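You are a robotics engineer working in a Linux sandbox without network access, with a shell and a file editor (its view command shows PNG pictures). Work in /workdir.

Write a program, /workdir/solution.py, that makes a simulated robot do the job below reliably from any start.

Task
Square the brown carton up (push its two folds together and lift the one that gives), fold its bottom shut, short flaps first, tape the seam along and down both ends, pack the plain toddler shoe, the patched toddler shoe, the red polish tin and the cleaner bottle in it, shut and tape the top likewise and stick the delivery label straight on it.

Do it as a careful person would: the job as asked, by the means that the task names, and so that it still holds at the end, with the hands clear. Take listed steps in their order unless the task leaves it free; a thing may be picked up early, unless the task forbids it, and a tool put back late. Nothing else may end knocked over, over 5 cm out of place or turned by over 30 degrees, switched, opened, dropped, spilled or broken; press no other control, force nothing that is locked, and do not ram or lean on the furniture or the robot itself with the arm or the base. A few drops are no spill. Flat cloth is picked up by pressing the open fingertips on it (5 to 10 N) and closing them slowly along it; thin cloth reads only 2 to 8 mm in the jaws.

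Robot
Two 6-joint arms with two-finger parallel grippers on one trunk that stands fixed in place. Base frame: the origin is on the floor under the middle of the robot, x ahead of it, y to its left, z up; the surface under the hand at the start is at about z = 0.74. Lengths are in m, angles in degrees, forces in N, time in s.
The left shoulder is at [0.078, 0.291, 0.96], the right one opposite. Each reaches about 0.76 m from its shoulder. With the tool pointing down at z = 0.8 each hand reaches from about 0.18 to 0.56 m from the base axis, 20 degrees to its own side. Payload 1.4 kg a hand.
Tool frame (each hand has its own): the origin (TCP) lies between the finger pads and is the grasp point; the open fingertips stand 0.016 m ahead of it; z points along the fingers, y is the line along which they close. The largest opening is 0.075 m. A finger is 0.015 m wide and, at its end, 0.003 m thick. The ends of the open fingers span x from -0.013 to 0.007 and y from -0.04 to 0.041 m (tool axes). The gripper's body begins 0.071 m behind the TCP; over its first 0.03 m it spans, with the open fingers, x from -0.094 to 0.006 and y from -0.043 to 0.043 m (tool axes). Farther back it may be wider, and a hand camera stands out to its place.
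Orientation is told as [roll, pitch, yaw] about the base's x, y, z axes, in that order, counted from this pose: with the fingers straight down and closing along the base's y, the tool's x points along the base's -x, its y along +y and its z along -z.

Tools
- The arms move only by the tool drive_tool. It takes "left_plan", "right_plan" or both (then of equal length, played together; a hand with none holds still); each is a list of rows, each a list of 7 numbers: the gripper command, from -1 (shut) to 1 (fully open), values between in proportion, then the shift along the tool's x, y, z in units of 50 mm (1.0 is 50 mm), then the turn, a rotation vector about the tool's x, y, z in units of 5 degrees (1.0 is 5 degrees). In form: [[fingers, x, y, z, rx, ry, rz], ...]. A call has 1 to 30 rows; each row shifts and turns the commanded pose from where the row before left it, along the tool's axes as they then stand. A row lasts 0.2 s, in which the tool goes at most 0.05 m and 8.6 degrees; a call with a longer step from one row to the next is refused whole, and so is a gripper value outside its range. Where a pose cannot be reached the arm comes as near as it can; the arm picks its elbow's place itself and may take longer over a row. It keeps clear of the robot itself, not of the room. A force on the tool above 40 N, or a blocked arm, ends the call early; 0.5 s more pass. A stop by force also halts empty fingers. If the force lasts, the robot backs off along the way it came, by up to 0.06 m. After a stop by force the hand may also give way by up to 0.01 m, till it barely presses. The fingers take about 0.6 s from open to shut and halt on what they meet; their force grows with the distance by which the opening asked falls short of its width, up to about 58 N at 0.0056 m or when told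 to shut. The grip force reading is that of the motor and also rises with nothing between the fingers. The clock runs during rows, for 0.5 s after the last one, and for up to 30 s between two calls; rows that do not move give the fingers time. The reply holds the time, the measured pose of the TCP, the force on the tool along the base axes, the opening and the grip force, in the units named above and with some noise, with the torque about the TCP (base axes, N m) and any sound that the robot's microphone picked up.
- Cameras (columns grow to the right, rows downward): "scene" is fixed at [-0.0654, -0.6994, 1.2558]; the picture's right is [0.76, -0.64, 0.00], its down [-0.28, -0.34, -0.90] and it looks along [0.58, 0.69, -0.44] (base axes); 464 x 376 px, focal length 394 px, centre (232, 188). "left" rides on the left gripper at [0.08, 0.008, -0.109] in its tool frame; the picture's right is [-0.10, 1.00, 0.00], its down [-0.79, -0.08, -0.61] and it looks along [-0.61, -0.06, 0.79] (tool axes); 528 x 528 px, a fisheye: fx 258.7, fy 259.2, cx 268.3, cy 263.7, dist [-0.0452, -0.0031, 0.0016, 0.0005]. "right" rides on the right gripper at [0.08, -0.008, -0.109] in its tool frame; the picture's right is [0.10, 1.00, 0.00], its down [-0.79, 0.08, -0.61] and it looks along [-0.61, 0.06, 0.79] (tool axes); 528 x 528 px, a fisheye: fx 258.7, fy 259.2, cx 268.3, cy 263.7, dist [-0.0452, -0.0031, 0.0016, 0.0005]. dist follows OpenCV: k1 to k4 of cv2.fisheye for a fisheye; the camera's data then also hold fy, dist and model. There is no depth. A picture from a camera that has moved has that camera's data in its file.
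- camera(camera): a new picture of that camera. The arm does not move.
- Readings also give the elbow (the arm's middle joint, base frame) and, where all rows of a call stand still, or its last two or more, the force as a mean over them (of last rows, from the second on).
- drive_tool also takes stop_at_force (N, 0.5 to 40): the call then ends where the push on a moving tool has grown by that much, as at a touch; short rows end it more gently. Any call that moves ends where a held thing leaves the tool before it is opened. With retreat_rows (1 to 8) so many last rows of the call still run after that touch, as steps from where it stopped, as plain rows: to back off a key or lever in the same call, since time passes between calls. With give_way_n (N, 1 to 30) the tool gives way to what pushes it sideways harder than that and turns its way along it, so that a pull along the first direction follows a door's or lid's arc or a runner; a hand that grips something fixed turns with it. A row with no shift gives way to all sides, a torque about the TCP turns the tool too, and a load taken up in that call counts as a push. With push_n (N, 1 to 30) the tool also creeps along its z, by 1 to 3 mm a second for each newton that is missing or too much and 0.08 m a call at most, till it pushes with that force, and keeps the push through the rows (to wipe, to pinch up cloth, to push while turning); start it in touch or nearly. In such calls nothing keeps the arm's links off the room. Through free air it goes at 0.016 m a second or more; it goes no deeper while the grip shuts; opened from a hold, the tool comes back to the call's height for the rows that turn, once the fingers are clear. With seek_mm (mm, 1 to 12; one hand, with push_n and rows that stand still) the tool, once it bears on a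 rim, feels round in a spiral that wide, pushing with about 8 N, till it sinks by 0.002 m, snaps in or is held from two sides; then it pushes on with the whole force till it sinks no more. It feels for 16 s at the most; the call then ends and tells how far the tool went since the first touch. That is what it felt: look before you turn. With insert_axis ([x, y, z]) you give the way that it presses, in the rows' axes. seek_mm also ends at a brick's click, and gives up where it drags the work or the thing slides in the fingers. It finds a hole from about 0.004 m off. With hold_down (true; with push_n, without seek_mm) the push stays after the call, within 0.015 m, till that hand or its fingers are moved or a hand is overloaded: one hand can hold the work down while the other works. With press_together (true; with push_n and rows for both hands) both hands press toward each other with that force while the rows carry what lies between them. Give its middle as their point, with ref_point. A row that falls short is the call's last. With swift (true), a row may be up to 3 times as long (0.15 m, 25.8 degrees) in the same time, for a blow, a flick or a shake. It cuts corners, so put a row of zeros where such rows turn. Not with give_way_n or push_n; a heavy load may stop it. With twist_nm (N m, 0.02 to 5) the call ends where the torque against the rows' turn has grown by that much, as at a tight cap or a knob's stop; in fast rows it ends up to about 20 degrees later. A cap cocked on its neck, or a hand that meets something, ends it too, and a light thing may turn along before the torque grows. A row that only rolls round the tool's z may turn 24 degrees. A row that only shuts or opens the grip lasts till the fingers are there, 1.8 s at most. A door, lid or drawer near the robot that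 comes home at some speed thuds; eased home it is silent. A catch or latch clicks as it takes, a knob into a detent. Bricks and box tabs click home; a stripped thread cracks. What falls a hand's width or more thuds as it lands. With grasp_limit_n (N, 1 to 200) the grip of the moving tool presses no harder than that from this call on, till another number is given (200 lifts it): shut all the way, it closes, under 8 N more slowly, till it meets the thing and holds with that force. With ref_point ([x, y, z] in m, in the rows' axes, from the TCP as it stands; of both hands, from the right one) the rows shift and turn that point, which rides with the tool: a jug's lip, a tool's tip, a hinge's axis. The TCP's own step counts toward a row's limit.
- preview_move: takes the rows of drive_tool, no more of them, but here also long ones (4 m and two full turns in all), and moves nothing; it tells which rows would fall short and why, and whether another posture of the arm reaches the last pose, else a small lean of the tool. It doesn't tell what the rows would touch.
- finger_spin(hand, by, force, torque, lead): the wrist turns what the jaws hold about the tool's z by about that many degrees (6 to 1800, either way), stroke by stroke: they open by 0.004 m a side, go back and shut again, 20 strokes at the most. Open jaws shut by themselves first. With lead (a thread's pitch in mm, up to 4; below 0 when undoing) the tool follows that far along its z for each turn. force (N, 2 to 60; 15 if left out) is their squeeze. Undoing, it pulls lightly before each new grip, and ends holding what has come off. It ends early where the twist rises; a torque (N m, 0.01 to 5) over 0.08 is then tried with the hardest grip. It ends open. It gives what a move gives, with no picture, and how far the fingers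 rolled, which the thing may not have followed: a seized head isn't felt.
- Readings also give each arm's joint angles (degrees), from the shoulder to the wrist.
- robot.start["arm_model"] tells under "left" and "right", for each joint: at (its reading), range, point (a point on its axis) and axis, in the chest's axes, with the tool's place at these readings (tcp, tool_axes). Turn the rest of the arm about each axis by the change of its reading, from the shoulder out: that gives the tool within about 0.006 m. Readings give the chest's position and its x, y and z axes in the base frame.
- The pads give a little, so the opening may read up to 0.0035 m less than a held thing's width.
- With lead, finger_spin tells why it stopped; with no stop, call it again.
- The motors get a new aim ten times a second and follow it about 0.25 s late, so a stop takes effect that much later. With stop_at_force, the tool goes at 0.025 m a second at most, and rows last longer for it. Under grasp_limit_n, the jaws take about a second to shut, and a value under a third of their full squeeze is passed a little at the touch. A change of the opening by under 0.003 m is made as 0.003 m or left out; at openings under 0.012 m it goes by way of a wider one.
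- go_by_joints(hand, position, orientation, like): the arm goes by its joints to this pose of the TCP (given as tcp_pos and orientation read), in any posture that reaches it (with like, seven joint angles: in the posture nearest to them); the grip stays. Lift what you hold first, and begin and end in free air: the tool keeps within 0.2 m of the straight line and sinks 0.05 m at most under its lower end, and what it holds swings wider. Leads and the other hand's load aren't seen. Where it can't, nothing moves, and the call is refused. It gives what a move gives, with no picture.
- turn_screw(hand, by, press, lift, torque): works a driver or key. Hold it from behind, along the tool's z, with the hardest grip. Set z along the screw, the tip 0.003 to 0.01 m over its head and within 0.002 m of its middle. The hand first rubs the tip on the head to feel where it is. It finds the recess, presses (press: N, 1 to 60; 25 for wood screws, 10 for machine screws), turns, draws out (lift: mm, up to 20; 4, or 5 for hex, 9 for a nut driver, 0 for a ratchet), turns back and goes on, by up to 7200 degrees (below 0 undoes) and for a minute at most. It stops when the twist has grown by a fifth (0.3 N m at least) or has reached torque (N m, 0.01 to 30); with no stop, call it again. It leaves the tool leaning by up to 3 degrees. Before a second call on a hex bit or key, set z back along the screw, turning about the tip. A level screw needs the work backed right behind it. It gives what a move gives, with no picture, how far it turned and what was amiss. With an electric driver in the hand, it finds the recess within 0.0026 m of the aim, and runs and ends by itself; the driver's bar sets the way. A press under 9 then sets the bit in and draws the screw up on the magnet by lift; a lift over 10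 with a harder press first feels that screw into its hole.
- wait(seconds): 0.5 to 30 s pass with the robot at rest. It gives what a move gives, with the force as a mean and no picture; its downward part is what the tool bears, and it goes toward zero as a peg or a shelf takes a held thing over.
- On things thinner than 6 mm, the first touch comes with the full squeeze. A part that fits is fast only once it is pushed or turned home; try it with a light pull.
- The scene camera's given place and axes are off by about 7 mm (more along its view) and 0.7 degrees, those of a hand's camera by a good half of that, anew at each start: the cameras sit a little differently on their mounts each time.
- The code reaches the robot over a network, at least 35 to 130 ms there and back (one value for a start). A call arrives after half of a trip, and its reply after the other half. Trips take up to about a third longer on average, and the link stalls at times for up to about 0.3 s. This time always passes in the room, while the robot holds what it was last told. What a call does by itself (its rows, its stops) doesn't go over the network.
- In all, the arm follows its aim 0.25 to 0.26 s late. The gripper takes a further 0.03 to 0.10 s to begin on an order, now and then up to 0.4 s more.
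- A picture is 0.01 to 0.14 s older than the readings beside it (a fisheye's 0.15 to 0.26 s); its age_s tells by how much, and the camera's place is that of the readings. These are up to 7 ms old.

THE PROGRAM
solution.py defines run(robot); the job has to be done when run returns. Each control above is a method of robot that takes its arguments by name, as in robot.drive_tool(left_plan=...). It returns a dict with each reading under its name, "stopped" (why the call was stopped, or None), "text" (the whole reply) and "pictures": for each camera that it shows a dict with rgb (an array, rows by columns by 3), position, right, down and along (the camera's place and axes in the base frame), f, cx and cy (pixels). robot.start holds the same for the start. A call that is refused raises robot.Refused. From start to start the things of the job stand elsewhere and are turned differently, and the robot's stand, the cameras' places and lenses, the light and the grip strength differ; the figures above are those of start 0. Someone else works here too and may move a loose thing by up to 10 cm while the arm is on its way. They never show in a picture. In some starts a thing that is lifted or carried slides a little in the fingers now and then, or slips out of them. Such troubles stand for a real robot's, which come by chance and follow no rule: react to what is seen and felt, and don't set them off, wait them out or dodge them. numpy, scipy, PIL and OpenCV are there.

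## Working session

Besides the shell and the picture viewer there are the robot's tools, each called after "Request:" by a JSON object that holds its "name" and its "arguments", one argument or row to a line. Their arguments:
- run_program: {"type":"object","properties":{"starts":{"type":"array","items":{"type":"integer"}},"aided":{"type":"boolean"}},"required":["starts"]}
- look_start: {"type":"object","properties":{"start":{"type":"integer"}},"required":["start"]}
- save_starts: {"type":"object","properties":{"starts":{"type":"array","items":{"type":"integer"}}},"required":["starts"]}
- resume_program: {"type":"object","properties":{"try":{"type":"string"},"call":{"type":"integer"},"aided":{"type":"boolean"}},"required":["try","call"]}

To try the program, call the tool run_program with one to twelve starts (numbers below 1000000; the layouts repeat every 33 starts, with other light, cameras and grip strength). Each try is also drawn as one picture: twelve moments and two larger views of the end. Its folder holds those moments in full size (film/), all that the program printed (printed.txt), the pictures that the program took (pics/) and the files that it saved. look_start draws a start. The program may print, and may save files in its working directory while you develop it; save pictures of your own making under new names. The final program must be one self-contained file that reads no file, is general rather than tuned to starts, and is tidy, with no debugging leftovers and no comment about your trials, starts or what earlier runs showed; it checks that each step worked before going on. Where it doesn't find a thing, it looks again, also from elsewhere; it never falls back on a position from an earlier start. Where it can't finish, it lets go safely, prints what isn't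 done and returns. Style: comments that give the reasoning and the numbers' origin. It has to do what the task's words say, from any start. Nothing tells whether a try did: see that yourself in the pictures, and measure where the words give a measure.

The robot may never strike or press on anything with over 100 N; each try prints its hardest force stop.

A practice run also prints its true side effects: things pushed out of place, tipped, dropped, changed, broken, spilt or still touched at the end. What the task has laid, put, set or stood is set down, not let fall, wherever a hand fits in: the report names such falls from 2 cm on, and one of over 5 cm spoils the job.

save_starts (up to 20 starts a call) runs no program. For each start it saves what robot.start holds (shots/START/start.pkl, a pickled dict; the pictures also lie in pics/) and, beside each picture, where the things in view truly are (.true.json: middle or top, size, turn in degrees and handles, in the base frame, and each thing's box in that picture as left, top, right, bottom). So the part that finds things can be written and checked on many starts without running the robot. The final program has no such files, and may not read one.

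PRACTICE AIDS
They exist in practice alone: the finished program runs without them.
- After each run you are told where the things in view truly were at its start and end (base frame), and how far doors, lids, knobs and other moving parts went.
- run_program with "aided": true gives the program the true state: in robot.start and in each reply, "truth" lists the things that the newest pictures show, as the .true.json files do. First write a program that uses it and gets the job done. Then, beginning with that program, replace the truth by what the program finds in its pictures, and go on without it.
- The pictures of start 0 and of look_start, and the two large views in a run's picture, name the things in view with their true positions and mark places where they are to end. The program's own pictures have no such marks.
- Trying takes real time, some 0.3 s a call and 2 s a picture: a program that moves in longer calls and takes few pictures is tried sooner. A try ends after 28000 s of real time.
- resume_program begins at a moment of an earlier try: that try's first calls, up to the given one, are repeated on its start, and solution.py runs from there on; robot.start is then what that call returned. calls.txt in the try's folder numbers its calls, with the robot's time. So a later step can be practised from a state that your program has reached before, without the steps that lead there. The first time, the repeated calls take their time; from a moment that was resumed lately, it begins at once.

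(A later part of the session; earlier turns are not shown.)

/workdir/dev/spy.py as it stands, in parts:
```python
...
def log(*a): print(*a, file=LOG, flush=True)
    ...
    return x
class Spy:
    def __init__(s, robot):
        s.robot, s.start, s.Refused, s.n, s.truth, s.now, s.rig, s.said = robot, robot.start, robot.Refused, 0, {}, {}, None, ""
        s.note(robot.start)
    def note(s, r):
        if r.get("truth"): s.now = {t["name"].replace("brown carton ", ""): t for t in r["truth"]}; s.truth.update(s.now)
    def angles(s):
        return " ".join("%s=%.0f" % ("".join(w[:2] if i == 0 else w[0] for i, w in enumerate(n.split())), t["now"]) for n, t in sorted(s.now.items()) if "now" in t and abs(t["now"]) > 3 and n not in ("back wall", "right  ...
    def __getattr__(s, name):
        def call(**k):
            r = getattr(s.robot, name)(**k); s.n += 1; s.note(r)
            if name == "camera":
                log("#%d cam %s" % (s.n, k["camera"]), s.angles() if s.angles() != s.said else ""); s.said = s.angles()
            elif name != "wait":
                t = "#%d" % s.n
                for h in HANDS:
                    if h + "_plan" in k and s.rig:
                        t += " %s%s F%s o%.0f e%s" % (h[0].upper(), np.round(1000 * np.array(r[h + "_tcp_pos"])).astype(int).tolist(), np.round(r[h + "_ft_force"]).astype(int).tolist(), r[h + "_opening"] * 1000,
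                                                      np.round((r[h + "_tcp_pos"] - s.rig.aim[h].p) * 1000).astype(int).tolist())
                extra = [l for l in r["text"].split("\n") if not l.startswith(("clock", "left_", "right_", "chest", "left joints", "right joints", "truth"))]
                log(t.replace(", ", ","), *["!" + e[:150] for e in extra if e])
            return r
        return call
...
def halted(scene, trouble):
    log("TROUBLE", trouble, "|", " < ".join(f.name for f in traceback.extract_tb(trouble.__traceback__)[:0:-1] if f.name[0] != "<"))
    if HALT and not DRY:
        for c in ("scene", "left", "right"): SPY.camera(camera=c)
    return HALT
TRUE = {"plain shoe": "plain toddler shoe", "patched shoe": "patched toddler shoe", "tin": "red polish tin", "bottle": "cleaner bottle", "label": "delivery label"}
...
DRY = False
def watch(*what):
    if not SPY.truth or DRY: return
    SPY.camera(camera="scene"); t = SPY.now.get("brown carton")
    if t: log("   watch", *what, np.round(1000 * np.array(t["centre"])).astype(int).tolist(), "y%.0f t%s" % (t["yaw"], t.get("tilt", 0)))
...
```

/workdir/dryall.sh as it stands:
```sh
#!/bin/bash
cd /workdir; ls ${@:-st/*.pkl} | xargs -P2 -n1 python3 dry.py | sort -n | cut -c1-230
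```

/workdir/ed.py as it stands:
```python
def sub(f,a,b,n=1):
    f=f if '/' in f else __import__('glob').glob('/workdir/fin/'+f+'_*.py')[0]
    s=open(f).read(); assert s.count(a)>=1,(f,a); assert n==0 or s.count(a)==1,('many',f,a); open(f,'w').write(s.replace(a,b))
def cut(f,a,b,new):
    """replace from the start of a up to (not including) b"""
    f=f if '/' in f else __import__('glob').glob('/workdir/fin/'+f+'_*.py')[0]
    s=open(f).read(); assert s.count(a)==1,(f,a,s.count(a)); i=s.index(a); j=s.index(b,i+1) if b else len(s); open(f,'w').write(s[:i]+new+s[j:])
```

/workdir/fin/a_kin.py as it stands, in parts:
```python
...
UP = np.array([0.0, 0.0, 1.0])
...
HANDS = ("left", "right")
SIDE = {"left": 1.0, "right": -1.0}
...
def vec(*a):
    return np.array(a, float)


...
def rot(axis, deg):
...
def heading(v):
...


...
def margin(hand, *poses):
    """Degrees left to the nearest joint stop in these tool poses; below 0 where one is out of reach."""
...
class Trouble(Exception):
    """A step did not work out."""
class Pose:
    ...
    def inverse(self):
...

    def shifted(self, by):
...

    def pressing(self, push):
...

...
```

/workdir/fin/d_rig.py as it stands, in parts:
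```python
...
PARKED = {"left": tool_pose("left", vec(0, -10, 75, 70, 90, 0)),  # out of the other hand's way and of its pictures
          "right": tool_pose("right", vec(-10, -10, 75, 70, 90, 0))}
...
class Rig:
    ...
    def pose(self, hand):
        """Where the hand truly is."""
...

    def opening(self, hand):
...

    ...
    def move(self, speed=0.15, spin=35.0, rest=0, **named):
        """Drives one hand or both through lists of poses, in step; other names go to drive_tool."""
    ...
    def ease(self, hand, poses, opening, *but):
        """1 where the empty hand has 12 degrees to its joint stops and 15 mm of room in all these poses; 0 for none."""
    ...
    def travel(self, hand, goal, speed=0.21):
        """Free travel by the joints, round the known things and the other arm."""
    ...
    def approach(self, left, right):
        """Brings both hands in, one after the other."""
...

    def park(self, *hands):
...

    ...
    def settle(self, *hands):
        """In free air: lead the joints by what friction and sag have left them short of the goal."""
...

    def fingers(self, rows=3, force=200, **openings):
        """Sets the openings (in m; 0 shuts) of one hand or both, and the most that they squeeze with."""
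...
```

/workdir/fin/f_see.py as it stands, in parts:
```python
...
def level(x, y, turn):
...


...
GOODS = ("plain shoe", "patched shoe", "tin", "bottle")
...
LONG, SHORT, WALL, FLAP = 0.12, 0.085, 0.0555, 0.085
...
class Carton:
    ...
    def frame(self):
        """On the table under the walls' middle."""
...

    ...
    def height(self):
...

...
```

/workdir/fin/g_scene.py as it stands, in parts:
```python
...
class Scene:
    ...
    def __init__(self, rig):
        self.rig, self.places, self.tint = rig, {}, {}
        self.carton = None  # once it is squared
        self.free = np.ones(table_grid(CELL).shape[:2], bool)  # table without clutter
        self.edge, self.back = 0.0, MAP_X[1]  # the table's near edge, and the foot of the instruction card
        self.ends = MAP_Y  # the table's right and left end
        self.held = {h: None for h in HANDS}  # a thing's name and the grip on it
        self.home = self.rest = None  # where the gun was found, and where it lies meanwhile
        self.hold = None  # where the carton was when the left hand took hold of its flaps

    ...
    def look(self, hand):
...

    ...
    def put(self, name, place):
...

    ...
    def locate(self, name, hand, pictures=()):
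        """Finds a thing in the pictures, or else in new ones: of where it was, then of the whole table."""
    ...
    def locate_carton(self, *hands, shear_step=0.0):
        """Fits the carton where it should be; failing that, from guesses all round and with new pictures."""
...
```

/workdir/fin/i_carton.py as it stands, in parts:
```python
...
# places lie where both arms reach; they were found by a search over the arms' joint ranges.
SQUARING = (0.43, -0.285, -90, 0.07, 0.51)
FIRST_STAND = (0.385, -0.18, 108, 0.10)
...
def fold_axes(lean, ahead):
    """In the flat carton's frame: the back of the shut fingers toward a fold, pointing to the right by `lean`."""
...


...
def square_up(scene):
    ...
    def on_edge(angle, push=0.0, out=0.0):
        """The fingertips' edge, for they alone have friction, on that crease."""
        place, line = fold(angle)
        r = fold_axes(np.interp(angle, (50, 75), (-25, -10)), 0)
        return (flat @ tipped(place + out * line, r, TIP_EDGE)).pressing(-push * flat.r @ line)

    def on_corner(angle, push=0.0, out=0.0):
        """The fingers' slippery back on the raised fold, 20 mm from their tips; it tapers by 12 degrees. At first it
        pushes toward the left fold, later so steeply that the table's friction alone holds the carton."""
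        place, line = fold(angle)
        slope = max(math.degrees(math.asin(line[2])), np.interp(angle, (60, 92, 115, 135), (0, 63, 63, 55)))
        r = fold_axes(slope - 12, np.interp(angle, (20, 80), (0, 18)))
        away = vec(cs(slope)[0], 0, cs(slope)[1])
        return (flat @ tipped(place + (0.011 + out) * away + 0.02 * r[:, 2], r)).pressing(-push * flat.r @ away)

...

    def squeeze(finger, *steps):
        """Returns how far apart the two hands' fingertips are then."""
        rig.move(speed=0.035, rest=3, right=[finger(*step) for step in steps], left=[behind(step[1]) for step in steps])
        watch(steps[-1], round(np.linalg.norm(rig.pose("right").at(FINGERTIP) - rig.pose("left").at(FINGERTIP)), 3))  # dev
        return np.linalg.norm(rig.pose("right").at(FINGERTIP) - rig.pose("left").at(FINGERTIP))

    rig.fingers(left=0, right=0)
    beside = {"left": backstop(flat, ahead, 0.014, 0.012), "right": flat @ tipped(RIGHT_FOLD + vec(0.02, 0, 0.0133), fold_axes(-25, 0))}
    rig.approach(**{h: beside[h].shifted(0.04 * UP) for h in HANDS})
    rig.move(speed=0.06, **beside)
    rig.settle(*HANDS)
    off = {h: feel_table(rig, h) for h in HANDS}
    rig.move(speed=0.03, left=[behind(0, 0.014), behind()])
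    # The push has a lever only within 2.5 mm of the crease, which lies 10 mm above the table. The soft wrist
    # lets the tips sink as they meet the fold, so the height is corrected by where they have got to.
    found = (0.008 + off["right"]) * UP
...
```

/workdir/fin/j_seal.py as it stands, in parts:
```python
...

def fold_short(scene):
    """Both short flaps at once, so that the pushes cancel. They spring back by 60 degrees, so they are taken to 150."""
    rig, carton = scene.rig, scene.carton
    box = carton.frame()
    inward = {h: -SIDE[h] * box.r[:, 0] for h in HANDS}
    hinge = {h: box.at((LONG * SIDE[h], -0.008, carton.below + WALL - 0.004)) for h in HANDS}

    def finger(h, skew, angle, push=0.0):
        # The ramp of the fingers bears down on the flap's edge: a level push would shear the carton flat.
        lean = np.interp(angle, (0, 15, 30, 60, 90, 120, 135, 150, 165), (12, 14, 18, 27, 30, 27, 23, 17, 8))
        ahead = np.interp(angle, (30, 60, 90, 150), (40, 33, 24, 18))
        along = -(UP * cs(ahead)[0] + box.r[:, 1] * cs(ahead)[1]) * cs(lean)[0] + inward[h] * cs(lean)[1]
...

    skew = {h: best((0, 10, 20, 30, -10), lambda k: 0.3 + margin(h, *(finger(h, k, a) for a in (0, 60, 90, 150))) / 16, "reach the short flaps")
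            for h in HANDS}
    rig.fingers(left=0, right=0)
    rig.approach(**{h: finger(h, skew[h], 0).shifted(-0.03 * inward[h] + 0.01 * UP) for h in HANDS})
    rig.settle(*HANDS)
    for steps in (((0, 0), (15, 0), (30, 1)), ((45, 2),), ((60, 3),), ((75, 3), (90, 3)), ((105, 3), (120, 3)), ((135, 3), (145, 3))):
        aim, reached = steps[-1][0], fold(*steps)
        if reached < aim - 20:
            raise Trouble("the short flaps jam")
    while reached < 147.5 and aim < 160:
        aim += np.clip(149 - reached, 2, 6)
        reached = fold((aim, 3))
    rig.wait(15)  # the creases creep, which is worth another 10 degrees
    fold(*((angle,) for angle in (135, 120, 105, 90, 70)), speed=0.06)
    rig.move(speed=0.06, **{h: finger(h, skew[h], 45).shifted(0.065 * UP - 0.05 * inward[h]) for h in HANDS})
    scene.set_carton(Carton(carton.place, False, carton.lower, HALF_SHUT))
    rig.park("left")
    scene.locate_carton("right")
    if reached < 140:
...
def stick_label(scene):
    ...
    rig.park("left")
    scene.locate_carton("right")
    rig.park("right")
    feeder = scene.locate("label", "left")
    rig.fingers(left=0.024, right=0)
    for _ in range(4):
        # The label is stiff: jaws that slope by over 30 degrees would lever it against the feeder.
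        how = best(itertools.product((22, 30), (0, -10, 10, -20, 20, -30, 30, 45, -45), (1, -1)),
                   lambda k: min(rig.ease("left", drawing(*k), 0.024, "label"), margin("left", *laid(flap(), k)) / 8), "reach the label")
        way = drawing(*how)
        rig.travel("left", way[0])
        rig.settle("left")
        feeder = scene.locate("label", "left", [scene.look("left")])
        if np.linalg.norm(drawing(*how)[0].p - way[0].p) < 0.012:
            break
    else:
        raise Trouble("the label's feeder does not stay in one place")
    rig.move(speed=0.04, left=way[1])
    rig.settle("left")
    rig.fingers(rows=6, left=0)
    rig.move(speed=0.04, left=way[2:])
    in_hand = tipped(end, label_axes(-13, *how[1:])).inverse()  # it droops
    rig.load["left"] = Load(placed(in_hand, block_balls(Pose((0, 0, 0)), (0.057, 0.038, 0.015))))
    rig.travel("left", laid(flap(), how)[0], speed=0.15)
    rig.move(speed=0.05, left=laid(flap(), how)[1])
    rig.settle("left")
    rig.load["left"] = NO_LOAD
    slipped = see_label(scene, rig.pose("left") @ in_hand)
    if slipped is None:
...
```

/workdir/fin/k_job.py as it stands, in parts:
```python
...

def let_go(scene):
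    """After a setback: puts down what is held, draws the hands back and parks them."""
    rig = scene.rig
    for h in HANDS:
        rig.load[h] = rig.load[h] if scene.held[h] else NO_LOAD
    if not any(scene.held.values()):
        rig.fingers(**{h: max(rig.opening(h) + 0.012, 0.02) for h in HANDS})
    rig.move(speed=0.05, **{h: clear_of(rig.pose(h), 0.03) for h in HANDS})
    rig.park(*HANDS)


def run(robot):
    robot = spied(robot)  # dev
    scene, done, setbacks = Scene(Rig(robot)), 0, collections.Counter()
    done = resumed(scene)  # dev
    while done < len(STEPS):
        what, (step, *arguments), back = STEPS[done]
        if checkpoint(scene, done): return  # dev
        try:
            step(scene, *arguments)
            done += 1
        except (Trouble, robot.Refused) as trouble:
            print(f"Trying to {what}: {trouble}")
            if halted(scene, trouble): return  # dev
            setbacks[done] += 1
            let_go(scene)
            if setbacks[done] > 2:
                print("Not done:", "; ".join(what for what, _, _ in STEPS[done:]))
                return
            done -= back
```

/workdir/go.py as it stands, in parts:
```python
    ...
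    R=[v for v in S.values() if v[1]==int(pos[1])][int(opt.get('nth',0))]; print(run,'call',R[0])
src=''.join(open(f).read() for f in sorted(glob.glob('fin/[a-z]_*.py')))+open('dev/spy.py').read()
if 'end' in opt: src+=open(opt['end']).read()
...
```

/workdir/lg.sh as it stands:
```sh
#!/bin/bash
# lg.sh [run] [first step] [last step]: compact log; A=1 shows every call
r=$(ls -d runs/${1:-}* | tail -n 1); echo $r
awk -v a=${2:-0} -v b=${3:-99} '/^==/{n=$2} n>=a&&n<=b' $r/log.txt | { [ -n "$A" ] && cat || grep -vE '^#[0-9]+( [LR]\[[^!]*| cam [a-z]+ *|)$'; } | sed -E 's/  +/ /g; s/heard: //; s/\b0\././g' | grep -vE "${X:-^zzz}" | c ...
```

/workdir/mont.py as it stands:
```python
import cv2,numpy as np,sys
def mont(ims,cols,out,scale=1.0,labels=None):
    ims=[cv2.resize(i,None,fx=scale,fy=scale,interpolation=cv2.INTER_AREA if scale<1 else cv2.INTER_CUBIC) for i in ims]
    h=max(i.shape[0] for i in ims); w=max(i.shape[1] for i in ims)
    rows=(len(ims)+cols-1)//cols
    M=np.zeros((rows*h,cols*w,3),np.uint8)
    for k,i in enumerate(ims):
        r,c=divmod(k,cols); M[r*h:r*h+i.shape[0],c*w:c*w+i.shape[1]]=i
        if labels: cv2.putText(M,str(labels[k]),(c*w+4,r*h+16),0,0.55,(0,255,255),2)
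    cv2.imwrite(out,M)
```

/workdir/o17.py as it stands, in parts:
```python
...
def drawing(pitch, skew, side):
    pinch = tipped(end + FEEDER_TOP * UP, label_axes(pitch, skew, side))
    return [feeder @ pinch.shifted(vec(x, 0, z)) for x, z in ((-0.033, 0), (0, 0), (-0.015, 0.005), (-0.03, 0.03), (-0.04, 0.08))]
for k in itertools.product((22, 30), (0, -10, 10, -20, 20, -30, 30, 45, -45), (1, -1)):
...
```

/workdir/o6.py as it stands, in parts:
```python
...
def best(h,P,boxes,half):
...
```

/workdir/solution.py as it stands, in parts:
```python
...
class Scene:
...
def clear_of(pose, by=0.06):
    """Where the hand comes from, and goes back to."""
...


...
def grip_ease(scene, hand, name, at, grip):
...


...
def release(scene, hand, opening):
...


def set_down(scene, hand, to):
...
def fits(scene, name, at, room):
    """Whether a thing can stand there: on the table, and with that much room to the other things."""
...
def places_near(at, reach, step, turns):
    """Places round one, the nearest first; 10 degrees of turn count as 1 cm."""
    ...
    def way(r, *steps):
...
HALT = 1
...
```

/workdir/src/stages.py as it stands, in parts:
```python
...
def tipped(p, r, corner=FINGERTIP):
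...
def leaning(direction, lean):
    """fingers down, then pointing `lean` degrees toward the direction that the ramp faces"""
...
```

```bash
cd /workdir && python3 - <<'E'
from ed import *
sub('i','SQUARING = (0.43, -0.285, -90, 0.07, 0.51)','SQUARING = (0.425, -0.285, -93, 0.07, 0.51)')
sub('i','(-25, -10)), 0)','(-25, -10)), 4)')
sub('i','np.interp(angle, (20, 80), (0, 18))','np.interp(angle, (20, 80), (4, 18))')
sub('i','fold_axes(-25, 0))}','fold_axes(-25, 4))}')
cut('j','''        way = drawing(*how)
        rig.travel("left", way[0])''','''    rig.move(speed=0.04, left=way[1])''','''        way = drawing(*how)
        rig.travel("left", way[0].shifted(0.06 * UP))  # from lower down the label is seen too much edge on
        if np.linalg.norm(scene.locate("label", "left", [scene.look("left")]).p - feeder.p) < 0.015:
            break
        feeder = scene.locate("label", "left")
    else:
        raise Trouble("the label's feeder does not stay in one place")
    rig.move(speed=0.06, left=way[0])
    rig.settle("left")
''')
sub('j','''min(rig.ease("left", drawing(*k), 0.024, "label"), margin''','''min(rig.ease("left", drawing(*k), 0.024, "label"), margin''')
sub('j','((-0.033, 0), (0, 0), (-0.015, 0.005)','((-0.033, 0.06), (-0.033, 0), (0, 0), (-0.015, 0.005)')
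sub('j','rig.travel("left", way[0].shifted(0.06 * UP))','rig.travel("left", way[0])')
sub('j','''    rig.move(speed=0.06, left=way[0])
    rig.settle("left")
    rig.move(speed=0.04, left=way[1])''','''    rig.move(speed=0.06, left=way[1])
    rig.settle("left")
    rig.move(speed=0.04, left=way[2])''')
sub('j','rig.move(speed=0.04, left=way[2:])','rig.move(speed=0.04, left=way[3:])')
cut('k','def let_go(scene):','def run(robot)','''def let_go(scene):
    """After a setback: draws the hands back, puts down what they still hold, and parks them."""
    rig = scene.rig

    def loosen(h):
        if scene.held[h]:
            name, grip = scene.held[h]
            rig.fingers(rows=5, force=grip.force, **{h: 0})
            if grip.widths[0] < rig.opening(h) < grip.widths[1]:
                return
            under = rig.pose(h) @ grip.pose.inverse()
            scene.put(name, (*under.p[:2], heading(under.r[:, 0])))  # it has fallen about there
        release(scene, h, max(rig.opening(h) + 0.012, 0.02))

    def draw_back(h):
        if np.linalg.norm(rig.pose(h).p - PARKED[h].p) > 0.03:
            rig.move(speed=0.05, **{h: clear_of(rig.pose(h), 0.03)})

    def unload(h):
        if scene.held[h]:
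            name, grip = scene.held[h]
            set_down(scene, h, best(places_near(level(*scene.places[name]), 0.12, 0.02, (0, -20, 20)),
                                    lambda at: fits(scene, name, at, 0.01) and grip_ease(scene, h, name, at, grip), f"put the {name} down"))

    for action, hand in itertools.product((loosen, draw_back, unload, rig.park), HANDS):
        with contextlib.suppress(Trouble, rig.robot.Refused):
            action(hand)


''')
sub('dev/spy.py','''        if r.get("truth"): s.now = {t["name"].replace("brown carton ", ""): t for t in r["truth"]}; s.truth.update(s.now)''','''        if r.get("truth"):
            s.now = {t["name"].replace("brown carton ", ""): t for t in r["truth"]}
            for n, t in s.now.items():
                if n in s.truth and "flap" not in n and "wall" not in n and "inside" not in n and "centre" in t and n != "brown carton":
                    mine = next((k for k, v in dict(TRUE, gun="red tape gun").items() if v == n), None)
                    d = np.subtract(t["centre"], s.truth[n]["centre"])
                    if np.linalg.norm(d) > 0.008 and not (mine in TAKEN): log("   MOVED", n, np.round(1000 * d), "tilt", t.get("tilt"))
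                    if mine in TAKEN and not any(v and v[0] == mine for v in s.scene.held.values()) and mine != "label": TAKEN.discard(mine)
            s.truth.update(s.now)
        if s.rig: TAKEN.update(v[0] for v in s.scene.held.values() if v)''')
sub('dev/spy.py','class Spy:','TAKEN = {"label"}\nclass Spy:')
sub('dev/spy.py','''    if HALT and not DRY:''','''    if not DRY:''')
E
python3 go.py && ./dryall.sh st/{0,1,13,15,21,31}.pkl; python3 go.py 094_start3 14 halt=0 dry=0
```

```text
0 dry to step 23 23s over 20r:11.1 near {} 
1 dry to step 23 20s over 20r:7.2 near {} 
13 dry to step 23 22s over 20r:8.6 near {} 
15 dry to step 20 19s over 20r:10.8 near {} 20:TROUBLE the right hand cannot reach [0.285 0.07  0.879] | _command < command < move < roll < tape
21 dry to step 23 19s over 20r:9.1 near {} 
31 dry to step 23 19s over 20r:11.3 near {} 
runs/094_start3 call 407
```

Request:
{"name": "resume_program", "arguments": {
  "try": "094_start3",
  "call": 407,
  "aided": true
}}

```text
start 3: the program ran to its end; ended at 1011 s after 172 calls; force stops 0; side effects: none; picture: runs/095_start3/film.png
truly, at the start (base frame, m): brown carton middle [0.362, -0.032, 0.742], turned -62.0 degrees; plain toddler shoe middle [0.4, 0.362, 0.761], turned 168.0 degrees; brown carton inside top [0.318, -0.054, 0.828], turned -62.0 degrees; patched toddler shoe middle [0.335, 0.174, 0.761], turned -91.0 degrees; red polish tin middle [0.54, 0.156, 0.752], turned -107.0 degrees; cleaner bottle middle [0.636, 0.057, 0.784], turned 96.0 degrees; delivery label middle [0.498, 0.285, 0.815], turned -96.0 degrees; brown carton left bottom flap middle [0.262, -0.044, 0.749], turned to 0.0 degrees (shut 90.0, open 0.0); brown carton front bottom flap middle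 [0.275, -0.077, 0.742], turned to 0.0 degrees (shut 90.0, open 0.0); brown carton left wall middle [0.346, 0.0, 0.749], turned to 2.0 degrees (shut 90.0, open 0.0); brown carton left top flap middle [0.43, 0.044, 0.749], turned to 0.0 degrees (shut 90.0, open 0.0); brown carton back bottom flap middle [0.353, -0.228, 0.752], turned to 0.0 degrees (shut 90.0, open 0.0); brown carton front top flap middle [0.45, 0.014, 0.742], turned to 0.0 degrees (shut 90.0, open 0.0); brown carton back wall middle [0.441, -0.182, 0.752], turned to 178.0 degrees (shut 90.0, open 0.0); brown carton right bottom flap middle [0.373, -0.257, 0.745], turned to -0.0 degrees (shut 90.0, open 0.0); brown carton right wall middle [0.457, -0.213, 0.745], turned to 2.0 degrees (shut 90.0, open 0.0)
truly, at the end (base frame, m): brown carton middle [0.465, -0.042, 0.797], turned -54.0 degrees; plain toddler shoe middle [0.412, -0.032, 0.768], turned 35.0 degrees; cleaner bottle middle [0.391, -0.086, 0.788], turned 24.0 degrees; delivery label middle [0.498, 0.285, 0.815], turned -96.0 degrees; brown carton right top flap middle [0.464, -0.188, 0.892], turned to 1.5 degrees (shut 90.0, open 0.0); brown carton back top flap middle [0.321, -0.139, 0.896], turned to 0.1 degrees (shut 90.0, open 0.0); brown carton left top flap middle [0.322, 0.007, 0.892], turned to 1.4 degrees (shut 90.0, open 0.0); brown carton right wall middle [0.465, -0.189, 0.797], turned to 92.1 degrees (shut 90.0, open 0.0); label feeder middle [0.523, 0.282, 0.777], turned -96.0 degrees; brown carton front top flap middle [0.463, -0.043, 0.896], turned to 2.9 degrees (shut 90.0, open 0.0); brown carton back wall middle [0.321, -0.139, 0.797], turned to 87.9 degrees (shut 90.0, open 0.0)
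truly, parts that move: brown carton left bottom flap turns from 90 (shut) to 0 (open) degrees: 0 at the start, 0 to 157.3 on the way, 89.9 at the end; brown carton front bottom flap turns from 90 (shut) to 0 (open) degrees: 0 at the start, -2.3 to 90.3 on the way, 90.2 at the end; brown carton left wall turns from 90 (shut) to 0 (open) degrees: 2 at the start, 2 to 135 on the way, 92.1 at the end; brown carton left top flap turns from 90 (shut) to 0 (open) degrees: 0 at the start, 0 to 2.4 on the way, 1.4 at the end; brown carton back bottom flap turns from 90 (shut) to 0 (open) degrees: 0 at the start, -10.4 to 90.3 on the way, 90.2 at the end; brown carton front top flap turns from 90 (shut) to 0 (open) degrees: 0 at the start, -10.1 to 7.5 on the way, 2.9 at the end; brown carton back wall turns from 90 (shut) to 0 (open) degrees: 178 at the start, 45 to 178 on the way, 87.9 at the end; brown carton right bottom flap turns from 90 (shut) to 0 (open) degrees: -0 at the start, -0 to 144.7 on the way, 89.9 at the end
Trying to pack the tin: a move was stopped: stopped in row 5 (left hand): the held thing left the tool; the commanded pose is now the measured one
Trying to fold the short top flaps: the short flaps jam
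Trying to fold the short top flaps: the short flaps jam
Trying to fold the short top flaps: the short flaps jam
Not done: fold the short top flaps; set it straight again; fold the long top flaps; tape the top; stick the label on; put the tape gun back; take the hands away
```

```bash
cd /workdir && ./lg.sh 095 14 17 | head -70 | cut -c1-170; rm -f v/m1.png; python3 - <<'E'
import glob,cv2
from mont import *
fs=sorted(glob.glob('runs/095_start3/pics/*.png'))
import re
L=open('runs/095_start3/log.txt').read()
i=[k for k,f in enumerate(fs) if 'left' in f][-3]
print(fs[i-1:i+2])
mont([cv2.imread(f) for f in fs[i-1:i+2]],3,'v/m1.png',0.9,[f[5:-4] for f in fs[i-1:i+2]])
E
```

```text
runs/095_start3
== 14 pack the tin call 407 t729 cpu1
#411 cam left lew=92
 search tin .543 .163 0 off 3 7 0 q0.32
#414 cam left lebf=90 lew=92
 search tin .543 .162 0 off 3 6 0 q0.56
 best carry the tin 1
 search tin .543 .168 0 off 3 12 0 q0.87
 MOVED red polish tin [-2. 3. 41.] tilt 1
#423 L[541,108,843] F[2,-2,0] o42 e[129,171,43] !stopped in row 5 (left hand): the held thing left the tool; the commanded pose is now the measured one
TROUBLE a move was stopped: stopped in row 5 (left hand): the held thing left the tool; the commanded pose is now the measured one | _play < move < travel < set_down < ca
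== 14 pack the tin call 432 t764 cpu2
 search tin .526 .156 -22 off 2 8 0 q0.56
 best carry the tin 1
 search tin .526 .157 -22 off 2 9 0 q0.90
 MOVED red polish tin [-3. 1. 41.] tilt 0
#454 cam right babf=90 frbf=90 lew=92
#457 cam right babf=90 frbf=90 lebf=90 lew=92
 carton .374 -.284 94 off 7 6 -0 shear 0 q0.97
#460 cam right babf=90 frbf=90 lew=92
 search tin .421 -.060 -135 off 3 7 0 q0.85
 best grip the tin 1
 search tin .420 -.060 -135 off 2 7 0 q0.91
 MOVED red polish tin [ . -1. 42.] tilt 0
 MOVED cone of thread [360. 160. .] tilt 0
#475 cam right babf=90 frbf=90 ribf=90
 packed tin [-77. 7. 20.] turn 8 tilt 0
== 15 pack the bottle call 475 t839 cpu4
#479 cam left lew=92
 search bottle .639 .066 0 off 3 9 0 q0.68
 best carry the bottle 1
 search bottle .641 .066 0 off 5 9 0 q0.69
 MOVED cleaner bottle [ 1. . 41.] tilt 0
 MOVED cone of thread [-360. -160. .] tilt 0
#497 cam right babf=90 frbf=90 lew=92
 carton .374 -.284 95 off 7 6 0 shear 0 q0.96
#503 cam right babf=90 frbf=90 lew=92 ribf=90
 search bottle .416 -.059 -30 off 1 5 0 q1.03
 best grip the bottle 1
#508 cam right babf=90 frbf=90 lew=92
 search bottle .416 -.057 -30 off 1 7 0 q1.06
 MOVED cleaner bottle [ . . 40.] tilt 0
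#518 cam right babf=90 frbf=90 lebf=90 lew=92
 packed bottle [-1. 6. 48.] turn -12 tilt 0
== 16 bring the carton between the hands call 518 t912 cpu7
 best reach the near flap 0 2.97
 MOVED plain toddler shoe [ 19. 187. 2.] tilt 2
 MOVED patched toddler shoe [ 40. 131. 5.] tilt 2
 MOVED red polish tin [ 89. 183. 4.] tilt 2
 MOVED cleaner bottle [ 47. 167. 4.] tilt 2
#531 cam right babf=90 frbf=90 lew=92
#534 cam right babf=90 frbf=90 lew=92 ribf=90
 carton .422 -.110 130 off 5 10 0 shear 0 q1.02
== 17 fold the short top flaps call 534 t934 cpu7
 best reach the short flaps 0 2.0
 best reach the short flaps 20 1.02
 MOVED cone of thread [360. 160. .] tilt 0
#540 cam scene lew=92 ribf=90
 watch [-12. -14.] [492, -65, 797] y-50 t90
TROUBLE the short flaps jam | fold_short
#543 cam right lew=92
== 17 fold the short top flaps call 549 t959 cpu7
 best reach the short flaps 0 2.0
 best reach the short flaps 20 1.02
 MOVED cone of thread [-360. -160. .] tilt 0
 watch [-12. -9.] [487, -60, 797] y-51 t90
TROUBLE the short flaps jam | fold_short
== 17 fold the short top flaps call 564 t985 cpu8
 best reach the short flaps 0 2.0
 best reach the short flaps 20 1.02
['runs/095_start3/pics/594_scene.png', 'runs/095_start3/pics/595_left.png', 'runs/095_start3/pics/596_right.png']
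```

View /workdir/v/m1.png

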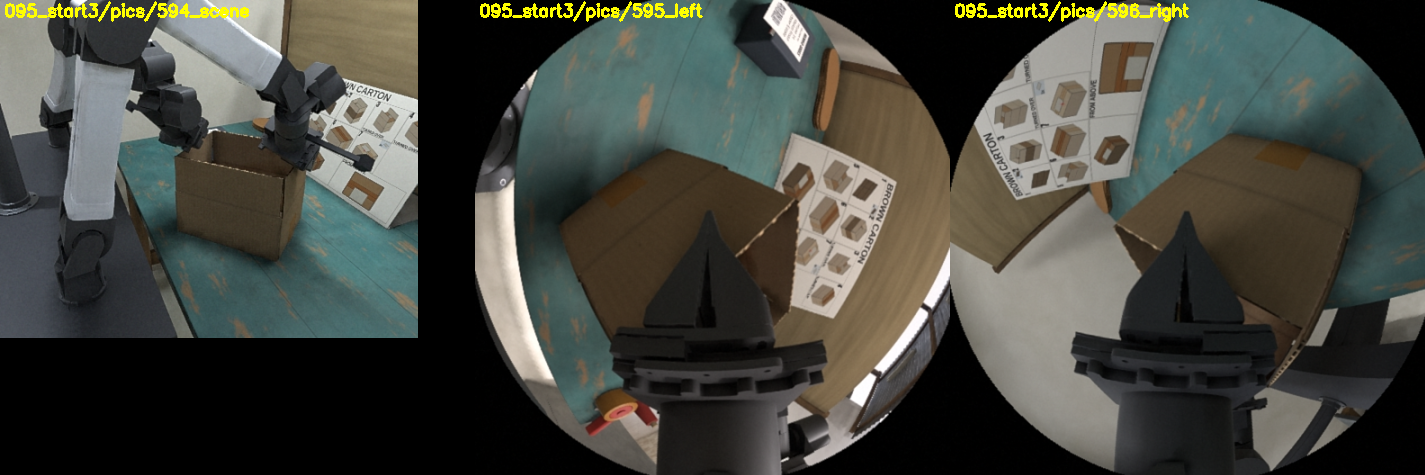

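```bash
cd /workdir && A=1 ./lg.sh 095 17 17 | head -14; A=1 ./lg.sh 094_start2 17 17 | head -16;  A=1 ./lg.sh 094_start3 6 6 | head -14; for r in 094_start1 094_start5 091_start0; do ./lg.sh $r 17 17 | grep -E "watch|best" | head -4; done
```

```text
runs/095_start3
== 17 fold the short top flaps call 534 t934 cpu7
 best reach the short flaps 0 2.0
 best reach the short flaps 20 1.02
#535 L[372,295,1179] F[-1,0,-3] o0 e[1,1,-1] R[377,-252,992] F[-2,0,-1] o0 e[-1,-1,0]
#536 R[527,-254,929] F[2,1,2] o0 e[-2,-2,1]
#537 L[306,22,935] F[0,2,1] o0 e[2,3,2]
#538 L[304,20,932] F[0,2,0] o0 e[1,3,1] R[530,-252,930] F[-4,0,-1] o0 e[-1,-2,1]
#539 L[332,-4,924] F[-14,5,14] o0 e[-19,37,11] R[515,-220,921] F[10,-12,2] o0 e[32,-26,11]
 MOVED cone of thread [360. 160. .] tilt 0
#540 cam scene lew=92 ribf=90
 watch [-12. -14.] [492, -65, 797] y-50 t90
TROUBLE the short flaps jam | fold_short
#541 cam scene 
runs/094_start2
== 17 fold the short top flaps call 524 t945 cpu38
 best reach the short flaps 0 1.9
 best reach the short flaps 30 1.59
#525 L[379,298,1177] F[1,0,-2] o0 e[2,1,-3] R[391,-251,990] F[0,-1,1] o0 e[5,-2,-4]
#526 R[542,-250,934] F[0,1,2] o0 e[4,-4,0]
#527 L[302,16,933] F[-2,6,-1] o0 e[-4,-5,0]
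#528 L[305,20,932] F[2,-6,0] o0 e[-3,-5,-1] R[541,-247,933] F[4,-1,0] o0 e[5,-4,-4]
#529 L[353,-26,916] F[-3,2,4] o0 e[-5,5,1] R[502,-197,918] F[2,-3,3] o0 e[15,-10,1]
#530 cam scene letf=23 lew=92 ribf=90 ritf=21
 watch [17. 13.] [493, -63, 797] y-49 t90
#531 L[363,-29,906] F[-1,-2,3] o0 e[-5,13,-1] R[496,-187,910] F[1,-4,2] o0 e[20,-10,2]
#532 cam scene letf=31 lew=92 ribf=90 ritf=33
 watch [30. 29.] [493, -63, 797] y-49 t90
#533 L[370,-36,894] F[-1,-2,3] o0 e[-4,13,1] R[488,-177,896] F[-1,-2,2] o0 e[19,-7,3]
#534 cam scene letf=48 lew=92 ribf=90 ritf=51
runs/094_start3
== 6 fold the short bottom flaps call 142 t262 cpu22
 best reach the short flaps 0 1.98
 best reach the short flaps 10 1.54
#143 L[372,292,1180] F[1,0,0] o0 e[0,-2,0] R[234,-319,960] F[0,-1,0] o0 e[2,-1,1]
#144 R[438,-335,1014] F[-1,0,2] o0 e[1,-1,1]
#145 L[337,2,1017] F[0,1,2] o0 e[-2,1,0]
#146 L[338,2,1016] F[-2,3,-3] o0 e[-2,1,-1] R[438,-334,1013] F[1,-1,2] o0 e[1,-1,0]
#147 L[360,-60,1001] F[0,2,3] o0 e[-2,11,1] R[426,-273,999] F[5,-4,4] o0 e[10,-9,5]
#148 cam scene lebf=24 lew=84 ribf=22
 watch [16. 14.] [301, -184, 881] y-74 t90
#149 L[367,-70,992] F[1,0,3] o0 e[1,15,0] R[424,-263,990] F[-2,-4,1] o0 e[13,-12,7]
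#150 cam scene lebf=33 lew=85 ribf=33
 watch [31. 28.] [302, -184, 881] y-74 t90
 best reach the short flaps 0 1.96
 best reach the short flaps 30 1.61
 watch [18. 16.] [488, -58, 797] y-49 t90
 watch [30. 33.] [488, -58, 797] y-49 t90
 best reach the short flaps 0 1.93
 best reach the short flaps 30 1.59
 watch [16. 16.] [503, -60, 797] y-49 t90
 watch [29. 33.] [503, -60, 797] y-49 t90
 best reach the short flaps 0 2.02
 best reach the short flaps 20 1.04
 watch [16. 13.] [496, -54, 797] y-49 t90
 watch [28. 29.] [496, -54, 797] y-49 t90
```

```bash
cd /workdir && python3 - <<'E'
from ed import *
sub('j','''def fold_short(scene):
    """Both short flaps at once, so that the pushes cancel. They spring back by 60 degrees, so they are taken to 150."""
    rig, carton = scene.rig, scene.carton
''','''def spread_long(scene):
    """Bends both long flaps out by 12 degrees, of which about half stays: leaning in by 3, one bars the short flaps."""
    rig, carton = scene.rig, scene.carton
    box = carton.frame()

    def finger(h, how, out, up=0.0, push=0.0):
        tip = vec(0, -SIDE[h] * (SHORT - 0.003 + out), carton.height() - 0.016 + up)
        return (box @ tipped(tip, rot(vec(1, 0, 0), how[0]) @ leaning(180, how[1]))).pressing(-push * SIDE[h] * box.r[:, 1])

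    how = {h: best(itertools.product((0, -12), (0, 15, 30, 45, 55)),
                   lambda k: margin(h, finger(h, k, -0.025, 0.035), finger(h, k, 0.02)) / 6, "reach the long flaps") for h in HANDS}
    rig.fingers(left=0, right=0)
    rig.approach(**{h: finger(h, how[h], -0.025, 0.035) for h in HANDS})
    rig.settle(*HANDS)
    rig.move(speed=0.03, rest=5, **{h: [finger(h, how[h], -0.025), finger(h, how[h], 0), finger(h, how[h], 0.015, 0, 2)] for h in HANDS})
    watch("spread")  # dev
    rig.move(speed=0.05, **{h: [finger(h, how[h], -0.02), finger(h, how[h], -0.025, 0.035)] for h in HANDS})
    rig.park("left")
    scene.locate_carton("right")


def fold_short(scene):
    """Both short flaps at once, so that the pushes cancel. They spring back by 60 degrees, so they are taken to 150."""
    if scene.jammed:
        spread_long(scene)
    rig, carton, scene.jammed = scene.rig, scene.carton, False
''')
sub('j','''        if reached < aim - 20:
            raise Trouble''','''        if reached < aim - 20:
            scene.jammed = aim == 30
            rig.move(speed=0.05, **{h: finger(h, skew[h], min(reached, 90)).shifted(0.02 * UP - 0.02 * inward[h]) for h in HANDS})
            raise Trouble''')
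sub('g','''        self.hold = None  # where''','''        self.jammed = False  # whether a long flap has barred the short ones
        self.hold = None  # where''')
sub('k','''            action(hand)
''','''            action(hand)
    if scene.carton:
        with contextlib.suppress(Trouble, rig.robot.Refused):
            scene.locate_carton("right")
''')
sub('dev/spy.py','''"inside" not in n and''','''"inside" not in n and "cone" not in n and''')
sub('dev/spy.py','''        if s.rig: TAKEN.update(v[0] for v in s.scene.held.values() if v)''','''        if s.rig: TAKEN.update(v[0] for v in s.scene.held.values() if v); TAKEN.update(GOODS if max(v[1] for v in STATES.values() or [(0, 0)]) > 15 else ())''')
sub('dev/spy.py','''if np.linalg.norm(d) > 0.008 and not (mine in TAKEN)''','''if np.linalg.norm(d[:2]) > 0.008 and not (mine in TAKEN)''')
E
python3 go.py 095_start3 17 halt=0 dry=0 until=19
```

```text
runs/095_start3 call 534
```

Request:
{"name": "resume_program", "arguments": {
  "try": "095_start3",
  "call": 534,
  "aided": true
}}

```text
start 3: the program ran to its end; ended at 1058 s after 67 calls; force stops 0; side effects: none; picture: runs/096_start3/film.png
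truly, at the start (base frame, m): brown carton middle [0.362, -0.032, 0.742], turned -62.0 degrees; plain toddler shoe middle [0.4, 0.362, 0.761], turned 168.0 degrees; brown carton inside top [0.318, -0.054, 0.828], turned -62.0 degrees; patched toddler shoe middle [0.335, 0.174, 0.761], turned -91.0 degrees; red polish tin middle [0.54, 0.156, 0.752], turned -107.0 degrees; cleaner bottle middle [0.636, 0.057, 0.784], turned 96.0 degrees; delivery label middle [0.498, 0.285, 0.815], turned -96.0 degrees; brown carton left bottom flap middle [0.262, -0.044, 0.749], turned to 0.0 degrees (shut 90.0, open 0.0); brown carton front bottom flap middle [0.275, -0.077, 0.742], turned to 0.0 degrees (shut 90.0, open 0.0); brown carton left wall middle [0.346, 0.0, 0.749], turned to 2.0 degrees (shut 90.0, open 0.0); brown carton left top flap middle [0.43, 0.044, 0.749], turned to 0.0 degrees (shut 90.0, open 0.0); brown carton back bottom flap middle [0.353, -0.228, 0.752], turned to 0.0 degrees (shut 90.0, open 0.0); brown carton front top flap middle [0.45, 0.014, 0.742], turned to 0.0 degrees (shut 90.0, open 0.0); brown carton back wall middle [0.441, -0.182, 0.752], turned to 178.0 degrees (shut 90.0, open 0.0); brown carton right bottom flap middle [0.373, -0.257, 0.745], turned to -0.0 degrees (shut 90.0, open 0.0); brown carton right wall middle [0.457, -0.213, 0.745], turned to 2.0 degrees (shut 90.0, open 0.0)
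truly, at the end (base frame, m): brown carton middle [0.494, -0.066, 0.797], turned -50.0 degrees; plain toddler shoe middle [0.44, -0.058, 0.768], turned 38.0 degrees; red polish tin middle [0.401, 0.157, 0.752], turned -34.0 degrees; delivery label middle [0.498, 0.285, 0.815], turned -96.0 degrees; brown carton back top flap middle [0.356, -0.173, 0.896], turned to -1.4 degrees (shut 90.0, open 0.0); brown carton right top flap middle [0.477, -0.178, 0.848], turned to 91.6 degrees (shut 90.0, open 0.0); brown carton back wall middle [0.357, -0.172, 0.797], turned to 87.9 degrees (shut 90.0, open 0.0); brown carton right wall middle [0.504, -0.213, 0.797], turned to 92.1 degrees (shut 90.0, open 0.0); brown carton front top flap middle [0.495, -0.065, 0.896], turned to -1.5 degrees (shut 90.0, open 0.0); brown carton left top flap middle [0.374, -0.06, 0.851], turned to 88.0 degrees (shut 90.0, open 0.0); brown carton left wall middle [0.347, -0.026, 0.797], turned to 92.1 degrees (shut 90.0, open 0.0); red tape gun middle [0.327, -0.611, 0.769], turned 44.0 degrees; label feeder middle [0.523, 0.282, 0.777], turned -96.0 degrees
truly, parts that move: brown carton left bottom flap turns from 90 (shut) to 0 (open) degrees: 0 at the start, 0 to 89.9 on the way, 89.9 at the end; brown carton front bottom flap turns from 90 (shut) to 0 (open) degrees: 0 at the start, 0 to 90.2 on the way, 90.2 at the end; brown carton left wall turns from 90 (shut) to 0 (open) degrees: 2 at the start, 2 to 92.1 on the way, 92.1 at the end; brown carton left top flap turns from 90 (shut) to 0 (open) degrees: 0 at the start, 0 to 144.5 on the way, 88 at the end; brown carton back bottom flap turns from 90 (shut) to 0 (open) degrees: 0 at the start, 0 to 90.2 on the way, 90.2 at the end;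 brown carton front top flap turns from 90 (shut) to 0 (open) degrees: 0 at the start, -8.9 to 2.8 on the way, -1.5 at the end; brown carton back wall turns from 90 (shut) to 0 (open) degrees: 178 at the start, 87.9 to 178 on the way, 87.9 at the end; brown carton right bottom flap turns from 90 (shut) to 0 (open) degrees: -0 at the start, -0 to 90 on the way, 89.8 at the end
Trying to fold the short top flaps: the short flaps jam
```

```bash
cd /workdir && ./lg.sh "" 17 19 | cut -c1-150
```

```text
runs/096_start3
== 17 fold the short top flaps call 534 t945 cpu1
 best reach the short flaps 0 2.0
 best reach the short flaps 20 1.02
#540 cam scene lew=92 ribf=90
 watch [-11. -14.] [493, -64, 797] y-49 t90
TROUBLE the short flaps jam | fold_short
#544 cam right lew=92
#556 cam right lew=92 ribf=90
 carton .429 -.111 130 off 6 9 0 shear 0 q1.02
== 17 fold the short top flaps call 556 t977 cpu1
 best reach the long flaps (0, 30) 1.47
 best reach the long flaps (0, 0) 1.57
#562 cam scene batf=-8 frtf=-9 lew=92 ribf=90
 watch spread [494, -66, 797] y-50 t90
#567 cam right lew=92
#570 cam right lew=92 ribf=90
 carton .430 -.109 130 off 4 10 0 shear 0 q0.99
 best reach the short flaps 0 2.01
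 best reach the short flaps 20 1.0
#576 cam scene letf=24 lew=92 ribf=90 ritf=22
 watch [17. 13.] [494, -66, 797] y-50 t90
#578 cam scene letf=32 lew=92 ribf=90 ritf=33
 watch [30. 29.] [494, -66, 797] y-50 t90
#580 cam scene letf=52 lew=92 ribf=90 ritf=52
 watch [53. 53.] [494, -66, 797] y-50 t90
#582 cam scene letf=96 lew=92 ribf=90 ritf=90
 watch [95. 91.] [494, -66, 797] y-50 t90
#584 cam scene letf=119 lew=92 ribf=90 ritf=117
 watch [117. 119.] [494, -66, 797] y-50 t90
#586 cam scene letf=144 lew=92 ribf=90 ritf=139
 watch [141. 142.] [494, -66, 797] y-50 t90
#588 cam scene letf=144 lew=92 ribf=90 ritf=146
 watch [143. 149.] [494, -66, 797] y-50 t90
#590 cam scene letf=144 lew=92 ribf=90 ritf=150
 watch [143. 153.] [494, -66, 797] y-50 t90
#593 cam scene letf=88 lew=92 ribf=90 ritf=92
 watch [72. 73.] [494, -66, 797] y-50 t90
#598 cam right letf=88 lew=92 ritf=92
 carton .430 -.110 130 off 4 9 0 shear 0 q0.97
== 18 set it straight again call 601 t1058 cpu3
== 19 fold the long top flaps call 601 t1058 cpu3
```

```bash
cd /workdir && python3 - <<'E'
from ed import *
sub('j','finger(h, how[h], 0.015, 0, 2)','finger(h, how[h], 0.02, 0, 2)')
sub('j','''out by 12 degrees, of which about half stays: leaning''','''out by 12 degrees, of which a few stay: leaning''')
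E
python3 go.py halt=0; cat > sum.sh <<'E'
#!/bin/bash
# sum.sh runprefix: troubles, moves and end checks of each start
cd /workdir; for r in runs/$1*; do echo "$r $(grep '^==' $r/log.txt | tail -1 | cut -c1-50)"; awk '/^==/{n=$2} /TROUBLE|MOVED|^   tape|^   label|!.*(thud|leant|crack)/{print n": "$0}' $r/log.txt | sed -E 's/  +/ /g; s/\b0\././g; s/[LR]\[[^!]*//; s/; the commanded pose is now the measured one//; s/ wall \[.*//' | cut -c1-${W:-170}; done
E
chmod +x sum.sh
```

```text
(no output)
```

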